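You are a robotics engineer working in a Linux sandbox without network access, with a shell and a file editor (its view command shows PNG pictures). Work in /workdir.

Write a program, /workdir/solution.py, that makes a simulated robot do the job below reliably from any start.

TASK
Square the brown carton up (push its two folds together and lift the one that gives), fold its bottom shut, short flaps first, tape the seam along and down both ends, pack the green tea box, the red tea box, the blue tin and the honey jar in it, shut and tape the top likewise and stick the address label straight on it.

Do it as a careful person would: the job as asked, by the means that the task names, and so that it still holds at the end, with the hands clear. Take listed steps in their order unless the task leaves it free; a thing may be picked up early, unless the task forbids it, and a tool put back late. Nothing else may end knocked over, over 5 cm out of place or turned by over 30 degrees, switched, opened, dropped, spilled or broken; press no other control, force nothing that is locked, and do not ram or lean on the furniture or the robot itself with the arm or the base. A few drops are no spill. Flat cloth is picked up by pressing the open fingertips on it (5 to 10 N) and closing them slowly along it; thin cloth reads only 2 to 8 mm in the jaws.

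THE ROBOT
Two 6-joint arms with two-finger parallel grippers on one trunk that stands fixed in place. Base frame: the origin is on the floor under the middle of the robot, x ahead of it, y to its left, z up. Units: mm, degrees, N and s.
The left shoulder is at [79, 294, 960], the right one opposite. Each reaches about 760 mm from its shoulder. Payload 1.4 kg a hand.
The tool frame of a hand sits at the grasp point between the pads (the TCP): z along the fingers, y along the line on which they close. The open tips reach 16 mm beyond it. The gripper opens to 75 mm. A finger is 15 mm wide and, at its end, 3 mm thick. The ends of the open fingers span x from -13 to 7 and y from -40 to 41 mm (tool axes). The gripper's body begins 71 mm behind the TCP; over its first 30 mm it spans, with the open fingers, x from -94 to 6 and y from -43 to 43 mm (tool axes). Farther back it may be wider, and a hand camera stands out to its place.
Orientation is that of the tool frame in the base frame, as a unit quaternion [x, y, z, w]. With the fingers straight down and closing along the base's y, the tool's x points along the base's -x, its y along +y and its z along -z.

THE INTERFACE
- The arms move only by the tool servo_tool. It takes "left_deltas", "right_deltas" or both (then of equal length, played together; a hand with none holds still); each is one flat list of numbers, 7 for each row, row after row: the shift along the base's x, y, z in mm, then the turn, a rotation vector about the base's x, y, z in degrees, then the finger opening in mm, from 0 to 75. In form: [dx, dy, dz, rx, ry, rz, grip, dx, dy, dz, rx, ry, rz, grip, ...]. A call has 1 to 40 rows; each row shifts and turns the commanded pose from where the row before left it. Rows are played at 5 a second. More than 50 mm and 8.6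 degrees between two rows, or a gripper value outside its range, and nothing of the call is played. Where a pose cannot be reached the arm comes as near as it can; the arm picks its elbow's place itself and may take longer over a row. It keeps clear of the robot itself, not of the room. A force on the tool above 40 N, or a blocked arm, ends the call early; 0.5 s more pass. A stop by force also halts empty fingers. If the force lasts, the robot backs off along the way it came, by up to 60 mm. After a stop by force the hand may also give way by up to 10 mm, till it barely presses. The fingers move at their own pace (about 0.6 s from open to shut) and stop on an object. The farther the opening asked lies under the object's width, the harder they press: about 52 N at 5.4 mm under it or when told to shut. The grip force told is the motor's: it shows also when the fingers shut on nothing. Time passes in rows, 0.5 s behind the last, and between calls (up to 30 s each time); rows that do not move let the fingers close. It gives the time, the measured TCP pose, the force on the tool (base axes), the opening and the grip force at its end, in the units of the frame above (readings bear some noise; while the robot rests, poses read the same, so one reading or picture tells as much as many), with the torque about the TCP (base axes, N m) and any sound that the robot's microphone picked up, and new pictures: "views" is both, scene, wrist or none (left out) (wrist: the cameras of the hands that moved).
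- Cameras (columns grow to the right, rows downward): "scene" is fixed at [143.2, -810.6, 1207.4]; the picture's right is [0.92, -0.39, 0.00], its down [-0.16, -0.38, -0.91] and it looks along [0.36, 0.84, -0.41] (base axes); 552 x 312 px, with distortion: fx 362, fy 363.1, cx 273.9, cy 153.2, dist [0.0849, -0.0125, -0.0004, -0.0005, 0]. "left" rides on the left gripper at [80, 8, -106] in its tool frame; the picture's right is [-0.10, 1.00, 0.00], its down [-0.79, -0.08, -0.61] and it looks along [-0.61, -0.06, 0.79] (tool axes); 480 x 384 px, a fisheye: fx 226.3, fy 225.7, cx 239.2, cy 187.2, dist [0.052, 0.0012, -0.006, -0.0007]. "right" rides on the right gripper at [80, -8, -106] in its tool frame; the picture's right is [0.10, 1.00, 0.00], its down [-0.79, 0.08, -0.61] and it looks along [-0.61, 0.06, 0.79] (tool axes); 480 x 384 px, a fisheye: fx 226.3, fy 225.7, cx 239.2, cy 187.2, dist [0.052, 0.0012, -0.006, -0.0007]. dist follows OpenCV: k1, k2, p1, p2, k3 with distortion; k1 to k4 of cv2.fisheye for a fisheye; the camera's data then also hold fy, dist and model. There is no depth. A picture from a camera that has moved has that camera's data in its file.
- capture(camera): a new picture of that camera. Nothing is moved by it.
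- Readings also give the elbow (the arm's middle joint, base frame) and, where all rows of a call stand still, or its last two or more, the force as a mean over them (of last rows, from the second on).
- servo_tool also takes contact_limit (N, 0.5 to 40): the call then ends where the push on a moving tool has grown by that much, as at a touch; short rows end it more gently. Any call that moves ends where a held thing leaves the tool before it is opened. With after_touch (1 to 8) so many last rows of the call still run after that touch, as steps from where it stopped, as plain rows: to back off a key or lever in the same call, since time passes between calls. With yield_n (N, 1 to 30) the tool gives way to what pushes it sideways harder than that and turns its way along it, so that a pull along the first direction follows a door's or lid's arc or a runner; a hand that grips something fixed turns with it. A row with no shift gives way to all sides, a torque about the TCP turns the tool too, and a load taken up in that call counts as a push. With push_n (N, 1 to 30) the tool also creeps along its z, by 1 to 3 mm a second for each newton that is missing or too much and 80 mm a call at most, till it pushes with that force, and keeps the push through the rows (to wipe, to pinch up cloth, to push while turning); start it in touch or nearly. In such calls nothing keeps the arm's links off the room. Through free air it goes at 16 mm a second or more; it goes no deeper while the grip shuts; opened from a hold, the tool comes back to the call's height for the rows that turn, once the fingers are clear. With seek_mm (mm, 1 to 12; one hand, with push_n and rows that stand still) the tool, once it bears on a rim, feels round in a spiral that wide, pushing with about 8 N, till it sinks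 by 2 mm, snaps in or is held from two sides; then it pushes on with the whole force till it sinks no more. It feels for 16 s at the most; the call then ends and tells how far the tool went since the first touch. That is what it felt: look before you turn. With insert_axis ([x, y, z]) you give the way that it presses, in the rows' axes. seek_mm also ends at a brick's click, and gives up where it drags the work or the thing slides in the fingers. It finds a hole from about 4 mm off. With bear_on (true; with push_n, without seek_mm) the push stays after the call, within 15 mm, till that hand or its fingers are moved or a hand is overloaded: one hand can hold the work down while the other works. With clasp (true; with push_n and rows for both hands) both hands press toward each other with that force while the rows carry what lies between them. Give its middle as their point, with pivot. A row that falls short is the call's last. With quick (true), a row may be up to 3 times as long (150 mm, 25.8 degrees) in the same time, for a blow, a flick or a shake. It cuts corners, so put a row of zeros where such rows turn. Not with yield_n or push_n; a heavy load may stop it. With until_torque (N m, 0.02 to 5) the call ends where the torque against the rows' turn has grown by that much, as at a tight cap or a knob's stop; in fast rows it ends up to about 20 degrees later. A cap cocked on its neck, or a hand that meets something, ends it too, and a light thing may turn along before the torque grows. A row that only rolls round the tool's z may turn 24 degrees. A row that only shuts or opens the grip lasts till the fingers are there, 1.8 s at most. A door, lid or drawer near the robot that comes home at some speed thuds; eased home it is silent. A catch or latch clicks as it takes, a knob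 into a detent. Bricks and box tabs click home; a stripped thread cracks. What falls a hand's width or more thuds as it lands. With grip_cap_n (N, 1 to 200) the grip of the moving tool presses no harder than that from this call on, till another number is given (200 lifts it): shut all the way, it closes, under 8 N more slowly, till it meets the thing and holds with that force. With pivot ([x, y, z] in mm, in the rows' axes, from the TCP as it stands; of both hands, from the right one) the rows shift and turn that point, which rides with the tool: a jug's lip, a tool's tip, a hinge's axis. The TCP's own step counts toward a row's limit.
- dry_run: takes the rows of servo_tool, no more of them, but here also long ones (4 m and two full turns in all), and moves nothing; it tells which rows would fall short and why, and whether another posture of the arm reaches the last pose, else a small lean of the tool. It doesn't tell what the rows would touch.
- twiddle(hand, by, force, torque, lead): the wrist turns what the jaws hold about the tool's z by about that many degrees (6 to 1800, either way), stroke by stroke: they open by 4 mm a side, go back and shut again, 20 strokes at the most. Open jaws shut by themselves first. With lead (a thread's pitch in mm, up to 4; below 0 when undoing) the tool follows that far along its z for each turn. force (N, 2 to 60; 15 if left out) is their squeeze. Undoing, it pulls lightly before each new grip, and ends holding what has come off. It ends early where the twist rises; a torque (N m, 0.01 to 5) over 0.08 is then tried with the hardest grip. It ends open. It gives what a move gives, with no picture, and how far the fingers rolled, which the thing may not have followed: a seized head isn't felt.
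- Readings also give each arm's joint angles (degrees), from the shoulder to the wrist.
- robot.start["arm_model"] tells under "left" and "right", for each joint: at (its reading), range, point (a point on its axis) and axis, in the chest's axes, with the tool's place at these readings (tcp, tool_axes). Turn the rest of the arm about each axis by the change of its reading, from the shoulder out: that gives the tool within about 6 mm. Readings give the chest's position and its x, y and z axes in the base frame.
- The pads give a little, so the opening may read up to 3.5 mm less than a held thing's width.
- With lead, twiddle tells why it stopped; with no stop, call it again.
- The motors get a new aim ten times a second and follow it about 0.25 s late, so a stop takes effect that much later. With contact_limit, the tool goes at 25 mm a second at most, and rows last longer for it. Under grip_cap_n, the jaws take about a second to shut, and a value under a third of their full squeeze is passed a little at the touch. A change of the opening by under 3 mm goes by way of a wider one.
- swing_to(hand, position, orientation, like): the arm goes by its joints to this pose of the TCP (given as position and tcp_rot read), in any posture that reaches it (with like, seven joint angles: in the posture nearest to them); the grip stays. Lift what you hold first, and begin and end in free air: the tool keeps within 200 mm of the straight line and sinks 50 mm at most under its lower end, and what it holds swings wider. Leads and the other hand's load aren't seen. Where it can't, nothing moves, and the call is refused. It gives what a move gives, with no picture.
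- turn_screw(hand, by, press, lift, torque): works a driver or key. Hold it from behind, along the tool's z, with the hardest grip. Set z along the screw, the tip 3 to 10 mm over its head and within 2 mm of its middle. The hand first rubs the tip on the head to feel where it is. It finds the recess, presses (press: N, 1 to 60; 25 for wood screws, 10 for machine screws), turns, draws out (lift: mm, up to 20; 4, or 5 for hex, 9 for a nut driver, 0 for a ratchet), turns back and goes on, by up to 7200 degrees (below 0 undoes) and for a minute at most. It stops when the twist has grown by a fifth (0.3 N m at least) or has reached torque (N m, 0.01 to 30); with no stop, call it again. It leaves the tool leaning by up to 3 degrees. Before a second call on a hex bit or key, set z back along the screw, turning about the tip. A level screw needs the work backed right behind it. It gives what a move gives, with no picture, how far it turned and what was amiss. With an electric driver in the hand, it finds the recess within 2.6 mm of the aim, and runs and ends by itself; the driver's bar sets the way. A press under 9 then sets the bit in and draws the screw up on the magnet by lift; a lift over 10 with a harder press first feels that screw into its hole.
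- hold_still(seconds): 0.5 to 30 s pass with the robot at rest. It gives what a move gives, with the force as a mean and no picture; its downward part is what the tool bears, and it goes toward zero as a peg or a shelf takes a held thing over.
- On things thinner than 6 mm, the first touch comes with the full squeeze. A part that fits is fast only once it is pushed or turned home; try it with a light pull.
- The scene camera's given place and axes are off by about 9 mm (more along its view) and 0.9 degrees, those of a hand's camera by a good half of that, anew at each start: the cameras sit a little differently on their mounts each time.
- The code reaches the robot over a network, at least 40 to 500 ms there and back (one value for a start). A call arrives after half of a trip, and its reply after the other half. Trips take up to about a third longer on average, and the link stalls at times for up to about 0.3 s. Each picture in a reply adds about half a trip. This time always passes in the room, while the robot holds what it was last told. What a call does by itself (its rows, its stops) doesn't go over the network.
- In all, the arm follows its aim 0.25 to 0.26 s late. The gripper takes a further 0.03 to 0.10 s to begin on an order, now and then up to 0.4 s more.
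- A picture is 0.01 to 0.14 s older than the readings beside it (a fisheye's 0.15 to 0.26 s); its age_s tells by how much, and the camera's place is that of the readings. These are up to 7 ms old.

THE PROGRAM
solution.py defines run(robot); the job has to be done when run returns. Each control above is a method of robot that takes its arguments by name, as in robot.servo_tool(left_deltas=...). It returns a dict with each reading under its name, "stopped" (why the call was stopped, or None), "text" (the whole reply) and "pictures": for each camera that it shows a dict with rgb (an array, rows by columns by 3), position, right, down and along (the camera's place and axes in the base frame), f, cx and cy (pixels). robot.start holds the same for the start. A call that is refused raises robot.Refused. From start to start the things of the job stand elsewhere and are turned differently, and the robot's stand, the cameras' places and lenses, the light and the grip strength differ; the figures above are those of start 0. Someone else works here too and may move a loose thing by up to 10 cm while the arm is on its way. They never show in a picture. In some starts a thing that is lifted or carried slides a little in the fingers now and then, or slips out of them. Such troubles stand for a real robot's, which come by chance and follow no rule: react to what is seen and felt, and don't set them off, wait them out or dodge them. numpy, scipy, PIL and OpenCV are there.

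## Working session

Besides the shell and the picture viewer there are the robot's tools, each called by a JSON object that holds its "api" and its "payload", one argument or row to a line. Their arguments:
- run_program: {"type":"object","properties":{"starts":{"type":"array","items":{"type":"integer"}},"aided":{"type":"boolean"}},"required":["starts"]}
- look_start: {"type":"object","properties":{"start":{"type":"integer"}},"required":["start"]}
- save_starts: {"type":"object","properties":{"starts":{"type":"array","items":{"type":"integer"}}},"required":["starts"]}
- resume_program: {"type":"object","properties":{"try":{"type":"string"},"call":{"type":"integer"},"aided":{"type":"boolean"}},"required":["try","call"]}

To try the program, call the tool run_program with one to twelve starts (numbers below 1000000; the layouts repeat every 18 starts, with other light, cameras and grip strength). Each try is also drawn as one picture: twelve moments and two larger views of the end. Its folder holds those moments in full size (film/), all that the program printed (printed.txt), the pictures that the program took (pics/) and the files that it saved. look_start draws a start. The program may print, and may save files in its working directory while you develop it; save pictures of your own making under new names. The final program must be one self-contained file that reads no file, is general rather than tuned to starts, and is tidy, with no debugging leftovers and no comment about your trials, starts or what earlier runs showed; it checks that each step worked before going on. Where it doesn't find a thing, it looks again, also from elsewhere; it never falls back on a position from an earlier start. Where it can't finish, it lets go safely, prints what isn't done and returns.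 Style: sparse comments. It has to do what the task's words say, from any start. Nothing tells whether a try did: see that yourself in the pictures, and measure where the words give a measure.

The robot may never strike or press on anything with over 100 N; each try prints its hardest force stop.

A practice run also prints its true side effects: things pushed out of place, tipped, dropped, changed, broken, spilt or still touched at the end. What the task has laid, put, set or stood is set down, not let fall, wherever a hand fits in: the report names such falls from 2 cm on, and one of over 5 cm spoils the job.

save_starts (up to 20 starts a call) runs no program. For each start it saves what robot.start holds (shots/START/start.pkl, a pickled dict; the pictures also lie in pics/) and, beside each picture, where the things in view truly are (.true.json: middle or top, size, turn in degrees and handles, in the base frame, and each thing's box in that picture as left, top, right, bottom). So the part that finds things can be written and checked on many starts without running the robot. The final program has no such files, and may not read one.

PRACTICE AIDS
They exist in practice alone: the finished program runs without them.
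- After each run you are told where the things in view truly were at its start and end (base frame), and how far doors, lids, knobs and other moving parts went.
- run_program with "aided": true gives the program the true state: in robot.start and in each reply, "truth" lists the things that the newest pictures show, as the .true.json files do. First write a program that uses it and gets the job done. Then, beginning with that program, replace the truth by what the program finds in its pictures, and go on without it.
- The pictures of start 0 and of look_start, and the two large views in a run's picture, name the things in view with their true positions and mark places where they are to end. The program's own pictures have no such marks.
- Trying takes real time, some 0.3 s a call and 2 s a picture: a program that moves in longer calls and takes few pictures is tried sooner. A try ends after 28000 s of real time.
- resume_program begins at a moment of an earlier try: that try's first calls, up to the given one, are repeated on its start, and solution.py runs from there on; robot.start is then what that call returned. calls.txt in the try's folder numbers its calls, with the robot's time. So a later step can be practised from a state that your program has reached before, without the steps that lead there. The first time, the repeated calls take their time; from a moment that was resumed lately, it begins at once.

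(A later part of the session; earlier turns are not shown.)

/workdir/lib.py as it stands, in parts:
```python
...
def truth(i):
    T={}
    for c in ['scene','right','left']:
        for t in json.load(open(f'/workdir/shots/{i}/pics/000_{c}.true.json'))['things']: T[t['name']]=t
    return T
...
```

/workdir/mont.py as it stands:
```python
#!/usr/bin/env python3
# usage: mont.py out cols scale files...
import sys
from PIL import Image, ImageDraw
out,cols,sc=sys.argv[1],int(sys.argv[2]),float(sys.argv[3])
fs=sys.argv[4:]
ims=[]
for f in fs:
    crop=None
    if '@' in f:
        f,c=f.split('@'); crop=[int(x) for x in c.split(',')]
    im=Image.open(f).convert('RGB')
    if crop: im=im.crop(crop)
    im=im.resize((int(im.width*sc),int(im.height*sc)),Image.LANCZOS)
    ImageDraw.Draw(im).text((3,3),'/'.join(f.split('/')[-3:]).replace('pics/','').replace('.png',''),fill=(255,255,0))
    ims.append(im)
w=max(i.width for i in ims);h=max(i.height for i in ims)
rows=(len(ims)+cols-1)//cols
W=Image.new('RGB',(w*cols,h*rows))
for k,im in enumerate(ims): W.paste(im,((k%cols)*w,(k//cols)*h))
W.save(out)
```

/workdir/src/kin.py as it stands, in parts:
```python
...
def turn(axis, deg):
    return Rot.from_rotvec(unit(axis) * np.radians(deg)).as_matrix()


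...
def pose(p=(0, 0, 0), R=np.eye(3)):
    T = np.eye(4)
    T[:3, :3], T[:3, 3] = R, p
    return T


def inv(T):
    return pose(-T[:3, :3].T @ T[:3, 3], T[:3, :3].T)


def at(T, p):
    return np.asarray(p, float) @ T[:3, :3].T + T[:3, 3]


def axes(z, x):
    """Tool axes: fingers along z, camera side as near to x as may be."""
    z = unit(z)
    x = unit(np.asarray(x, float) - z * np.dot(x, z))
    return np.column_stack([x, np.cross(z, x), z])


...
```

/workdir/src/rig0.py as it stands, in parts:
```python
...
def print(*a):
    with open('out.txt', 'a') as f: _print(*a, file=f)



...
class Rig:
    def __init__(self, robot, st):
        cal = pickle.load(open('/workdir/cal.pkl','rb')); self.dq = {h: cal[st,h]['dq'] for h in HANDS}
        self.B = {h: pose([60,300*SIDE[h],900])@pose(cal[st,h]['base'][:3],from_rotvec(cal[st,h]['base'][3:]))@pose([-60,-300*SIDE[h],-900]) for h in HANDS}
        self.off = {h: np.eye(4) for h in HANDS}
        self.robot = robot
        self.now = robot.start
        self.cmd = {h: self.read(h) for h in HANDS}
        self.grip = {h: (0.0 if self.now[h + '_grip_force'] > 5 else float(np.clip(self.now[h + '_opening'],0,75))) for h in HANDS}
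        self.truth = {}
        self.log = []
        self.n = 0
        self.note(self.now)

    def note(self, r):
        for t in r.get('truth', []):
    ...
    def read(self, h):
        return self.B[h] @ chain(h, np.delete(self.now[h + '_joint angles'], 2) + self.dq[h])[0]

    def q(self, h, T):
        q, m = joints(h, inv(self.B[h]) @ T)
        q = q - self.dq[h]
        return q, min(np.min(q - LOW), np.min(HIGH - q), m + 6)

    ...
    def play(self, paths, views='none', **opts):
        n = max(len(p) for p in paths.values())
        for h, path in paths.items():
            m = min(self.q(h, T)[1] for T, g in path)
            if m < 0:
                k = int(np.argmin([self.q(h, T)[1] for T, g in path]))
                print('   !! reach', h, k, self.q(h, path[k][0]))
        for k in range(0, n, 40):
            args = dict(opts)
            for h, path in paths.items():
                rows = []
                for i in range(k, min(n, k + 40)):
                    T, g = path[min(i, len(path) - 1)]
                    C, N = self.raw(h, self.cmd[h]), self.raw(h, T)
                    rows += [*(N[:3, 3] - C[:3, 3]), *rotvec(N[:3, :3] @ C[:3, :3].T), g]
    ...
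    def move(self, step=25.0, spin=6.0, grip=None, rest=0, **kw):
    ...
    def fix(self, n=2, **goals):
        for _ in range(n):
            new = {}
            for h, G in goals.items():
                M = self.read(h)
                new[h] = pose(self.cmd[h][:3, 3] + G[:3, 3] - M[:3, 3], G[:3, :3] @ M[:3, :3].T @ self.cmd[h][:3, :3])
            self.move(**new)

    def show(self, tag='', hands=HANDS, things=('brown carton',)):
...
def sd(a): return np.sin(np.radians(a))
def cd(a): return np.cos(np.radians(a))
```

View /workdir/v/a.png

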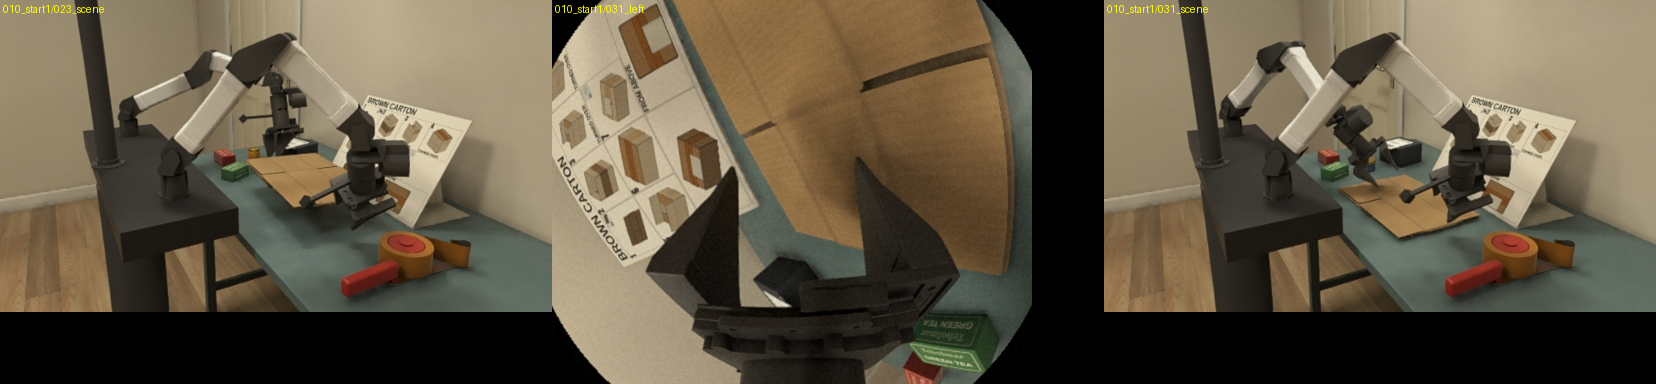

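```bash
cd /workdir; cat > exp/e1.py <<'EOF'

def run(robot):
    g = Rig(robot, 1)
    def frame():
        c = g.truth['brown carton']
        return pose([c['centre'][0], c['centre'][1], 740], turn(Z, c['yaw']))   # x = u (right), y = v (away)
    C = frame()
    u, v = C[:3, 0], C[:3, 1]
    def L(pu, pw, tilt, out=0, pv=0): return pose(at(C, [pu, pv, pw]), turn(v, -tilt) @ turn(u, out) @ axes(-Z, -v))
    tip = pose([3, 0, -16]); tipR = pose([3, 39, -16]); tipL = pose([3, -39, -16])
    Rw = axes(v*sd(50) - Z*cd(50), -u); s=np.sign(-Rw[2,1])
    W = lambda pv, pw: pose(at(C, [22, pv, pw]), Rw) @ pose([3, -39*s, -16])
    def tp(): print('    tips', at(inv(C), at(g.read('left'), [-3,39*s,16])), at(inv(C), at(g.read('right'), [-3,39,16])))
    g.move(left=W(-126, 50), right=L(285, 50, -35, 20, -20)@tipR, views='both'); g.move(left=W(-126, 16)); g.fix(3, left=W(-126, 16)); g.show(); tp()
    g.move(left=pose([0,0,-14])@g.cmd['left'], step=5, views='wrist'); g.show('down'); tp()
    for i in range(4):
        g.move(left=pose(v*12)@g.cmd['left'], step=5); g.show('in'); tp()
    g.move(left=pose([0,0,-10])@g.cmd['left'], step=5, views='wrist'); g.show('down'); tp()
    C = frame()
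    g.move(right=L(275, -2, -35, 20, -20)@tipR); g.move(right=L(245, -2, -35, 20, -20)@tipR, step=5); g.show(); tp()
    for a in range(5, 35, 5):
        g.move(right=L(95+150*cd(a), 150*sd(a), -35, 20, -20)@tipR, step=5); g.show(a); tp()
    g.move(left=g.cmd['left'], right=g.cmd['right'], views='both'); g.show()
EOF
./mk exp/e1.py
```

```text
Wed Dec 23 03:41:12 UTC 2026
```

{"api": "run_program", "payload": {
  "starts": [1],
  "aided": true
}}

```text
start 1: the program ran to its end; ended at 28 s after 20 calls; force stops 0; side effects: parcel left bottom is still touched; parcel front bottom is still touched; picture: runs/011_start1/film.png
truly, at the start (base frame, mm): brown carton middle [440.0, -215.0, 742.0], turned -95.0 degrees; green tea box middle [342.0, 27.0, 760.0], turned -152.0 degrees; brown carton inside top [395.0, -211.0, 818.0], turned -95.0 degrees; red tea box middle [365.0, 185.0, 760.0], turned -87.0 degrees; blue tin middle [459.0, 51.0, 760.0], turned 12.0 degrees; honey jar middle [484.0, 183.0, 760.0], turned 153.0 degrees; address label middle [583.0, 72.0, 815.0], turned -76.0 degrees; brown carton left bottom flap middle [358.0, -173.0, 748.0], turned to 0.0 degrees (shut 90.0, open 0.0); brown carton front bottom flap middle [351.0, -208.0, 742.0], turned to 0.0 degrees (shut 90.0, open 0.0); brown carton left wall middle [443.0, -180.0, 748.0], turned to 2.0 degrees (shut 90.0, open 0.0); brown carton back bottom flap middle [339.0, -357.0, 751.0], turned to 0.0 degrees (shut 90.0, open 0.0); brown carton left top flap middle [527.0, -187.0, 748.0], turned to 0.0 degrees (shut 90.0, open 0.0); brown carton back wall middle [428.0, -364.0, 751.0], turned to 178.0 degrees (shut 90.0, open 0.0); brown carton right bottom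 flap middle [340.0, -393.0, 744.0], turned to -0.0 degrees (shut 90.0, open 0.0); brown carton right wall middle [425.0, -400.0, 744.0], turned to 2.0 degrees (shut 90.0, open 0.0); brown carton back top flap middle [516.0, -372.0, 751.0], turned to 0.0 degrees (shut 90.0, open 0.0)
truly, at the end (base frame, mm): brown carton middle [467.0, -213.0, 742.0], turned -100.0 degrees; green tea box middle [342.0, 27.0, 760.0], turned -152.0 degrees; brown carton inside top [423.0, -205.0, 819.0], turned -100.0 degrees; red tea box middle [365.0, 185.0, 760.0], turned -87.0 degrees; blue tin middle [459.0, 51.0, 760.0], turned 12.0 degrees; address label middle [583.0, 72.0, 815.0], turned -76.0 degrees; brown carton front bottom flap middle [380.0, -197.0, 742.0], turned to -0.0 degrees (shut 90.0, open 0.0); brown carton left bottom flap middle [390.0, -163.0, 749.0], turned to -0.8 degrees (shut 90.0, open 0.0); brown carton right wall middle [435.0, -395.0, 744.0], turned to 2.0 degrees (shut 90.0, open 0.0); brown carton right bottom flap middle [352.0, -380.0, 744.0], turned to -0.0 degrees (shut 90.0, open 0.0); brown carton back wall middle [441.0, -360.0, 751.0], turned to 178.0 degrees (shut 90.0, open 0.0); brown carton left wall middle [473.0, -178.0, 748.0], turned to 2.0 degrees (shut 90.0, open 0.0); brown carton back bottom flap middle [354.0, -345.0, 751.0], turned to 0.0 degrees (shut 90.0, open 0.0); brown carton right top flap middle [519.0, -409.0, 744.0], turned to -0.0 degrees (shut 90.0, open 0.0); brown carton back top flap middle [529.0, -376.0, 751.0], turned to 0.0 degrees (shut 90.0, open 0.0); brown carton left top flap middle [557.0, -193.0, 748.0], turned to 0.0 degrees (shut 90.0, open 0.0)
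truly, parts that move: brown carton left bottom flap turns from 90 (shut) to 0 (open) degrees: 0 at the start, -0.8 to 0 on the way, -0.8 at the end; brown carton front bottom flap turns from 90 (shut) to 0 (open) degrees: 0 at the start, 0 to 0 on the way, -0 at the end; brown carton left wall turns from 90 (shut) to 0 (open) degrees: 2 at the start, 2 to 2.7 on the way, 2 at the end; brown carton back bottom flap turns from 90 (shut) to 0 (open) degrees: 0 at the start, 0 to 0 on the way, 0 at the end; brown carton left top flap turns from 90 (shut) to 0 (open) degrees: 0 at the start, 0 to 0 on the way, 0 at the end; brown carton back wall turns from 90 (shut) to 0 (open) degrees: 178 at the start, 177.3 to 178 on the way, 178 at the end; brown carton right bottom flap turns from 90 (shut) to 0 (open) degrees: -0 at the start, -0 to -0 on the way, -0 at the end; brown carton right wall turns from 90 (shut) to 0 (open) degrees: 2 at the start, 2 to 2.7 on the way, 2 at the end
```

```bash
cd /workdir; ./last; ls $(ls -d runs/* | tail -1)/pics/*.png | tail -5 | xargs ./mont.py v/a.png 3 1
```

```text
runs/011_start1 03:42:35
   !! reach left 17 (array([ 75.1,  84. ,  14.9,  61.8, 135.3, -28.3]), np.float64(-10.393718190125405))
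   !! reach left 0 (array([ 75.1,  85.8,  14.9,  60. , 135.4, -28.3]), np.float64(-9.51029645377846))
   !! reach left 0 (array([ 75.2,  87.8,  14.9,  57.8, 135.6, -28.6]), np.float64(-18.273717533289997))
   !! reach left 0 (array([ 75.2,  87.8,  14.9,  58.3, 135.7, -28.5]), np.float64(-27.790261319207595))
   !! reach left 0 (array([ 75.2,  87.9,  14.9,  58.3, 135.7, -28.3]), np.float64(-37.48858250039924))
#5 t9 | l [ 322 -211 790] e[-12 46 -5] F[ 1 -1 -0] o75 | r [ 389 -472 825] e[-0 0 1] F[-1 1 -0] o75 | ton [440, -215, 742] y-95.0 t0 lw2
    tips [   8.3 -131.    10.2] [220.8 -20.2  95.2]
   !! reach left 2 (array([ 75.2,  89.3,  14.9,  56.9, 135.7, -28.3]), np.float64(-37.483760049235535))
#6 t10 down | l [ 322 -212 783] e[-12 44 2] F[-1 6 2] o75 | r [ 389 -472 825] e[-0 0 1] F[-0 1 0] o75 | ton [440, -215, 742] y-95.0 t0 lw2
    tips [  10.  -130.3    3.2] [220.8 -20.2  95.2]
   !! reach left 2 (array([ 74.2,  89.4,  14.9,  55.9, 135.3, -29.7]), np.float64(-40.05527682050947))
#7 t11 in | l [ 327 -213 782] e[-18 45 1] F[ 1 -2 1] o75 | r [ 389 -472 825] e[-0 0 1] F[-1 1 -0] o75 | ton [440, -215, 742] y-95.0 t0 lw2
    tips [  10.3 -125.     1.6] [220.8 -20.2  95.2]
   !! reach left 2 (array([ 73.1,  89.4,  14.9,  54.8, 134.9, -31.1]), np.float64(-42.85762045266306))
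#8 t12 in | l [ 339 -211 784] e[-19 47 3] F[ 0 -3 -1] o75 | r [ 389 -472 825] e[-0 0 1] F[-0 1 1] o75 | ton [450, -218, 742] y-97.0 t0 lw2
    tips [   8.1 -113.6    4.1] [220.6 -20.1  95.5]
   !! reach left 2 (array([ 72.1,  89.5,  14.9,  53.8, 134.5, -32.4]), np.float64(-45.89004565472628))
#9 t14 in | l [ 348 -208 783] e[-22 52 2] F[-2 2 1] o75 | r [ 389 -472 825] e[-0 0 1] F[-1 2 0] o75 | ton [454, -218, 742] y-98.0 t0 lw2
    tips [   3.5 -104.5    2.7] [220.6 -20.1  95.5]
   !! reach left 2 (array([ 71.1,  89.5,  14.9,  52.9, 134.1, -33.7]), np.float64(-49.151746658661075))
#10 t15 in | l [ 359 -206 784] e[-23 55 3] F[-0 -3 1] o75 | r [ 389 -472 825] e[-0 0 1] F[-1 1 1] o75 | ton [464, -220, 742] y-100.0 t0 lw2
    tips [  0.2 -94.3   3.6] [220.6 -20.1  95.5]
   !! reach left 1 (array([ 71.1,  90.5,  14.9,  51.9, 134.1, -33.7]), np.float64(-49.356905145162514))
#11 t16 down | l [ 359 -206 783] e[-22 54 12] F[-2 2 4] o75 | r [ 389 -472 825] e[-0 0 1] F[-1 2 -0] o75 | ton [465, -221, 742] y-100.0 t0 lw2
    tips [  1.1 -93.4   2.8] [220.6 -20.1  95.5]
#13 t19 | l [ 359 -206 783] e[-22 54 12] F[-2 1 2] o75 | r [ 399 -451 775] e[ 2 -17 3] F[-2 -5 3] o75 | ton [465, -221, 742] y-100.0 t0 lw2
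    tips [   7.7 -118.6    2.4] [196.8 -20.   44.2]
#14 t20 5 | l [ 360 -206 783] e[-22 54 12] F[-2 2 2] o75 | r [ 397 -441 781] e[ 0 -7 -5] F[ 1 -1 -0] o75 | ton [466, -213, 742] y-100.0 t0 lw2.7
    tips [   7.3 -118.3    2.8] [187.5 -24.2  51.1]
#15 t22 10 | l [ 360 -206 784] e[-22 54 13] F[-2 3 1] o75 | r [ 395 -434 796] e[-2 -2 -4] F[ 0 -1 -1] o75 | ton [467, -212, 742] y-100.0 t0 lw2.1
    tips [   7.7 -118.1    3.3] [181.1 -26.9  65.9]
#16 t23 15 | l [ 361 -206 784] e[-21 55 13] F[-2 2 1] o75 | r [ 395 -431 808] e[-2 -2 -5] F[ 2 -2 -2] o75 | ton [467, -212, 742] y-100.0 t0 lw2.1
    tips [   7.  -117.4    3.3] [178.3 -27.6  78.5]
#17 t24 20 | l [ 361 -206 784] e[-21 55 13] F[-2 2 3] o75 | r [ 395 -427 821] e[-3 -2 -5] F[ 1 -0 -1] o75 | ton [467, -212, 742] y-100.0 t0 lw2.1
    tips [   7.  -117.4    3.3] [174.4 -28.   90.9]
#18 t25 25 | l [ 361 -206 784] e[-21 55 13] F[-1 2 2] o75 | r [ 397 -422 832] e[-2 -1 -5] F[-1 -0 -1] o75 | ton [467, -212, 742] y-100.0 t0 lw2.1
    tips [   7.  -117.4    3.3] [168.8 -27.3 102.9]
#19 t26 30 | l [ 361 -206 784] e[-21 55 13] F[-1 3 2] o75 | r [ 399 -417 844] e[-1 -2 -5] F[ 0 -1 0] o75 | ton [467, -212, 742] y-100.0 t0 lw2.1
    tips [   7.  -117.4    3.3] [163.5 -26.2 114.2]
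   !! reach left 0 (array([ 71.1,  90.5,  14.9,  51.9, 134.1, -33.7]), np.float64(-49.356905145162514))
#20 t27 | l [ 361 -206 783] e[-21 55 12] F[-1 -1 3] o75 | r [ 399 -416 845] e[-1 -1 -4] F[ 1 -1 -1] o75 | ton [467, -213, 742] y-100.0 t0 lw2
```

View /workdir/v/a.png

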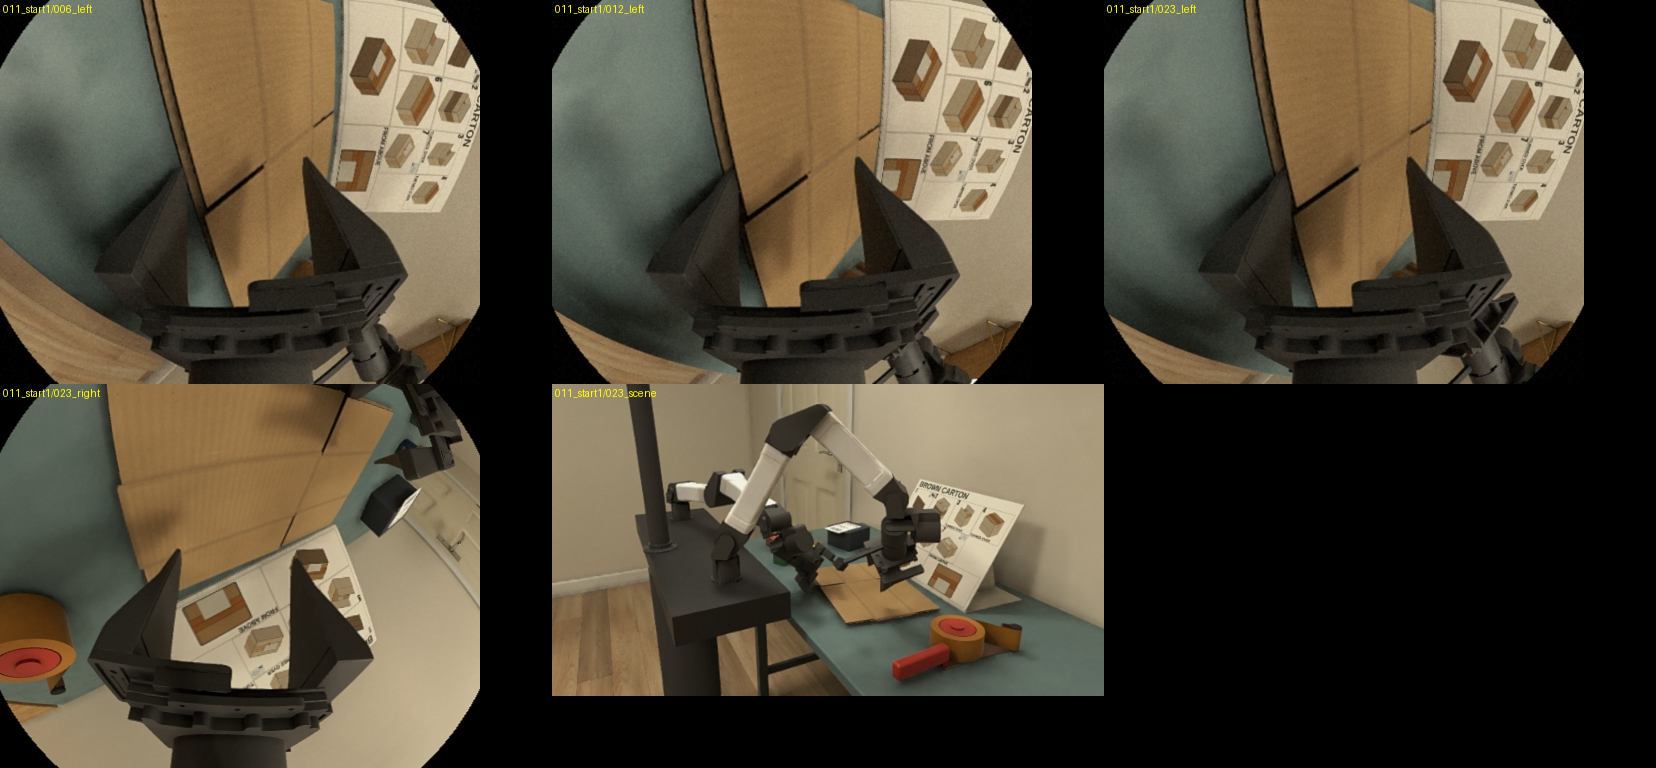

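```bash
cd /workdir; python3 - <<'EOF'
s=open('src/rig0.py').read()
s=s.replace("        self.note(self.now)\n\n    def note","""        if res:
            import glob
            with open(glob.glob('/workdir/runs/%03d_*' % res[0])[0] + '/log.pkl', 'rb') as f:
                while True:
                    e = pickle.load(f)
                    for t in e.get('truth', []):
                        self.truth[t['name'].replace('brown carton ', '')] = dict(t, n=e['n'])
                    if e['n'] == res[1]: break
            self.cmd, self.grip, self.n = e['cmd'], e['grip'], e['n']
        self.note(self.now)

    def note""").replace("def __init__(self, robot, st):","def __init__(self, robot, st, res=None):")
s=s.replace("print('   !! reach', h, k, self.q(h, path[k][0]))","print('   !!', h[0], self.q(h, path[k][0])[0].round(), round(m))")
open('src/rig0.py','w').write(s)
EOF
cat > exp/e1.py <<'EOF'

def run(robot):
    g = Rig(robot, 1, (11, 11))
    def frame():
        c = g.truth['brown carton']
        return pose([c['centre'][0], c['centre'][1], 740], turn(Z, c['yaw']))   # x = u (right), y = v (away)
    C = frame()
    u, v = C[:3, 0], C[:3, 1]
    def L(pu, pw, tilt, out=0, pv=0): return pose(at(C, [pu, pv, pw]), turn(Z, -out) @ turn(v, -tilt) @ axes(-Z, -v))
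    tipR = pose([3, 39, -16])
    def tp(): print('    tip', at(inv(frame()), at(g.read('right'), [-3,-39,16])))
    g.move(left=pose([0,0,-50])@g.cmd['left'], right=L(280, 20, -50, 30, -20)@tipR)
    g.move(right=L(275, -2, -50, 30, -20)@tipR); g.move(right=L(235, -2, -50, 30, -20)@tipR, step=5); g.show(); tp()
    for a in range(3, 36, 4):
        g.move(right=L(85+150*cd(a), 150*sd(a), -50, 30, -20)@tipR, step=5); g.show(a); tp()
    g.move(left=g.cmd['left'], right=g.cmd['right'], views='both'); g.show()
    for a in range(30, -1, -6):
        g.move(right=L(85+150*cd(a), 150*sd(a), -50, 30, -20)@tipR, step=5); g.show(a); tp()
EOF
./mk exp/e1.py
```

```text
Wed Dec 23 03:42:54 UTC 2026
```

{"api": "resume_program", "payload": {
  "try": "runs/011_start1",
  "call": 11,
  "aided": true
}}

```text
start 1: the program ran to its end; ended at 41 s after 19 calls; force stops 0; side effects: parcel back is still touched; parcel front bottom is still touched; picture: runs/012_start1/film.png
truly, at the start (base frame, mm): brown carton middle [440.0, -215.0, 742.0], turned -95.0 degrees; green tea box middle [342.0, 27.0, 760.0], turned -152.0 degrees; brown carton inside top [395.0, -211.0, 818.0], turned -95.0 degrees; red tea box middle [365.0, 185.0, 760.0], turned -87.0 degrees; blue tin middle [459.0, 51.0, 760.0], turned 12.0 degrees; honey jar middle [484.0, 183.0, 760.0], turned 153.0 degrees; address label middle [583.0, 72.0, 815.0], turned -76.0 degrees; brown carton left bottom flap middle [358.0, -173.0, 748.0], turned to 0.0 degrees (shut 90.0, open 0.0); brown carton front bottom flap middle [351.0, -208.0, 742.0], turned to 0.0 degrees (shut 90.0, open 0.0); brown carton left wall middle [443.0, -180.0, 748.0], turned to 2.0 degrees (shut 90.0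, open 0.0); brown carton back bottom flap middle [339.0, -357.0, 751.0], turned to 0.0 degrees (shut 90.0, open 0.0); brown carton left top flap middle [527.0, -187.0, 748.0], turned to 0.0 degrees (shut 90.0, open 0.0); brown carton back wall middle [428.0, -364.0, 751.0], turned to 178.0 degrees (shut 90.0, open 0.0); brown carton right bottom flap middle [340.0, -393.0, 744.0], turned to -0.0 degrees (shut 90.0, open 0.0); brown carton right wall middle [425.0, -400.0, 744.0], turned to 2.0 degrees (shut 90.0, open 0.0); brown carton back top flap middle [516.0, -372.0, 751.0], turned to 0.0 degrees (shut 90.0, open 0.0)
truly, at the end (base frame, mm): brown carton middle [475.0, -226.0, 742.0], turned -100.0 degrees; green tea box middle [342.0, 27.0, 760.0], turned -152.0 degrees; brown carton inside top [431.0, -218.0, 819.0], turned -100.0 degrees; red tea box middle [365.0, 185.0, 760.0], turned -87.0 degrees; blue tin middle [459.0, 51.0, 760.0], turned 12.0 degrees; honey jar middle [484.0, 183.0, 760.0], turned 153.0 degrees; address label middle [583.0, 72.0, 815.0], turned -76.0 degrees; brown carton front bottom flap middle [388.0, -211.0, 742.0], turned to -0.1 degrees (shut 90.0, open 0.0); brown carton left bottom flap middle [398.0, -177.0, 749.0], turned to -0.5 degrees (shut 90.0, open 0.0); brown carton right wall middle [443.0, -409.0, 744.0], turned to 2.0 degrees (shut 90.0, open 0.0); brown carton right bottom flap middle [360.0, -394.0, 744.0], turned to -0.0 degrees (shut 90.0, open 0.0); brown carton back wall middle [449.0, -374.0, 751.0], turned to 178.0 degrees (shut 90.0, open 0.0); brown carton back bottom flap middle [362.0, -358.0, 751.0], turned to 0.0 degrees (shut 90.0, open 0.0); brown carton left wall middle [481.0, -192.0, 748.0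], turned to 2.0 degrees (shut 90.0, open 0.0); brown carton right top flap middle [527.0, -423.0, 744.0], turned to -0.0 degrees (shut 90.0, open 0.0); brown carton back top flap middle [537.0, -389.0, 751.0], turned to 0.0 degrees (shut 90.0, open 0.0)
truly, parts that move: brown carton left bottom flap turns from 90 (shut) to 0 (open) degrees: 0 at the start, -0.5 to 0 on the way, -0.5 at the end; brown carton front bottom flap turns from 90 (shut) to 0 (open) degrees: 0 at the start, -0.1 to 0 on the way, -0.1 at the end; brown carton left wall turns from 90 (shut) to 0 (open) degrees: 2 at the start, 2 to 2 on the way, 2 at the end; brown carton back bottom flap turns from 90 (shut) to 0 (open) degrees: 0 at the start, 0 to 0 on the way, 0 at the end; brown carton left top flap turns from 90 (shut) to 0 (open) degrees: 0 at the start, 0 to 0 on the way, 0 at the end; brown carton back wall turns from 90 (shut) to 0 (open) degrees: 178 at the start, 178 to 178 on the way, 178 at the end; brown carton right bottom flap turns from 90 (shut) to 0 (open) degrees: -0 at the start, -0 to -0 on the way, -0 at the end; brown carton right wall turns from 90 (shut) to 0 (open) degrees: 2 at the start, 2 to 2 on the way, 2 at the end
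```

```bash
cd /workdir; ./last; ls $(ls -d runs/* | tail -1)/pics/*.png | tail -3 | xargs ./mont.py v/a.png 3 1
```

```text
runs/012_start1 03:44:25
   !! l [ 71.  95.  15.  47. 134. -34.] -53
#14 t21 | l [ 365 -211 782] e[-17 50 61] F[-4 3 10] o74 | r [ 423 -450 793] e[ 13 -13 15] F[ 2 -4 4] o75 | ton [475, -226, 742] y-100.0 t0 lw2
    tip [242.8 -13.3  13.1]
#15 t22 3 | l [ 365 -211 782] e[-17 50 61] F[-2 1 8] o74 | r [ 417 -443 794] e[ 7 -6 6] F[-1 -1 2] o75 | ton [475, -226, 742] y-100.0 t0 lw2
    tip [236.1 -21.4  13.2]
#16 t23 7 | l [ 365 -210 781] e[-17 50 60] F[-3 0 9] o74 | r [ 412 -436 797] e[ 1 0 -2] F[ 0 -1 -1] o75 | ton [475, -226, 742] y-100.0 t0 lw2
    tip [229.7 -29.4  16.6]
#17 t24 11 | l [ 365 -210 781] e[-17 50 60] F[-2 1 9] o74 | r [ 412 -434 808] e[ 1 0 -1] F[-0 -1 -1] o75 | ton [475, -226, 742] y-100.0 t0 lw2
    tip [228.3 -29.3  27.3]
#18 t25 15 | l [ 365 -210 781] e[-17 50 60] F[-3 1 9] o74 | r [ 413 -431 817] e[ 1 1 -2] F[-1 0 -1] o75 | ton [475, -226, 742] y-100.0 t0 lw2
    tip [225.1 -29.4  37.1]
#19 t26 19 | l [ 365 -211 781] e[-17 50 60] F[-4 1 9] o74 | r [ 413 -429 828] e[ 1 0 -1] F[ 1 -1 -0] o75 | ton [475, -226, 742] y-100.0 t0 lw2
    tip [223.  -29.1  48. ]
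#20 t28 23 | l [ 365 -211 781] e[-17 50 60] F[-3 1 10] o74 | r [ 414 -425 838] e[ 1 0 -1] F[ 1 -3 -0] o75 | ton [475, -226, 742] y-100.0 t0 lw2
    tip [219.  -29.2  57.4]
#21 t29 27 | l [ 365 -210 781] e[-17 50 60] F[-3 2 9] o74 | r [ 415 -421 847] e[ 1 0 -1] F[ 1 -1 -0] o75 | ton [475, -226, 742] y-100.0 t0 lw2
    tip [214.4 -29.2  67.1]
#22 t30 31 | l [ 365 -210 781] e[-17 50 60] F[-3 2 10] o74 | r [ 415 -416 856] e[ 1 -0 -1] F[ 2 -1 -1] o75 | ton [475, -226, 742] y-100.0 t0 lw2
    tip [210.1 -29.7  76.1]
#23 t32 35 | l [ 365 -210 781] e[-17 50 60] F[-3 -1 10] o74 | r [ 417 -411 866] e[ 2 -0 -1] F[ 3 -4 -2] o75 | ton [475, -226, 742] y-100.0 t0 lw2
    tip [204.4 -28.7  85.3]
   !! l [ 71.  95.  15.  47. 134. -34.] -53
#24 t32 | l [ 365 -210 781] e[-17 50 60] F[-3 1 10] o74 | r [ 416 -411 865] e[ 1 -0 -1] F[ 1 -0 -1] o75 | ton [475, -226, 742] y-100.0 t0 lw2
#25 t34 30 | l [ 365 -211 781] e[-17 50 60] F[-3 2 9] o74 | r [ 415 -414 857] e[1 4 2] F[0 0 0] o75 | ton [475, -226, 742] y-100.0 t0 lw2
    tip [207.4 -30.5  77.1]
#26 t35 24 | l [ 365 -211 781] e[-17 50 60] F[-3 1 10] o74 | r [ 414 -421 844] e[1 3 3] F[-0 1 0] o75 | ton [475, -226, 742] y-100.0 t0 lw2
    tip [214.8 -30.3  63.8]
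#27 t37 18 | l [ 365 -211 781] e[-17 50 60] F[-3 1 10] o74 | r [ 412 -426 830] e[1 4 3] F[-1 2 2] o75 | ton [475, -226, 742] y-100.0 t0 lw2
    tip [220.  -30.8  49.3]
#28 t38 12 | l [ 365 -211 781] e[-17 50 60] F[-2 1 10] o74 | r [ 412 -431 814] e[1 3 2] F[-1 1 0] o75 | ton [475, -226, 742] y-100.0 t0 lw2
    tip [224.6 -30.7  33.3]
#29 t40 6 | l [ 365 -211 781] e[-17 50 60] F[-3 2 8] o74 | r [ 412 -433 799] e[1 3 3] F[-0 1 2] o75 | ton [475, -226, 742] y-100.0 t0 lw2
    tip [227.1 -30.3  18.8]
#30 t41 0 | l [ 365 -211 781] e[-16 50 61] F[-3 1 10] o74 | r [ 412 -435 793] e[ 1 3 12] F[-3 1 6] o75 | ton [475, -226, 742] y-100.0 t0 lw2
    tip [228.2 -29.6  12.2]
```

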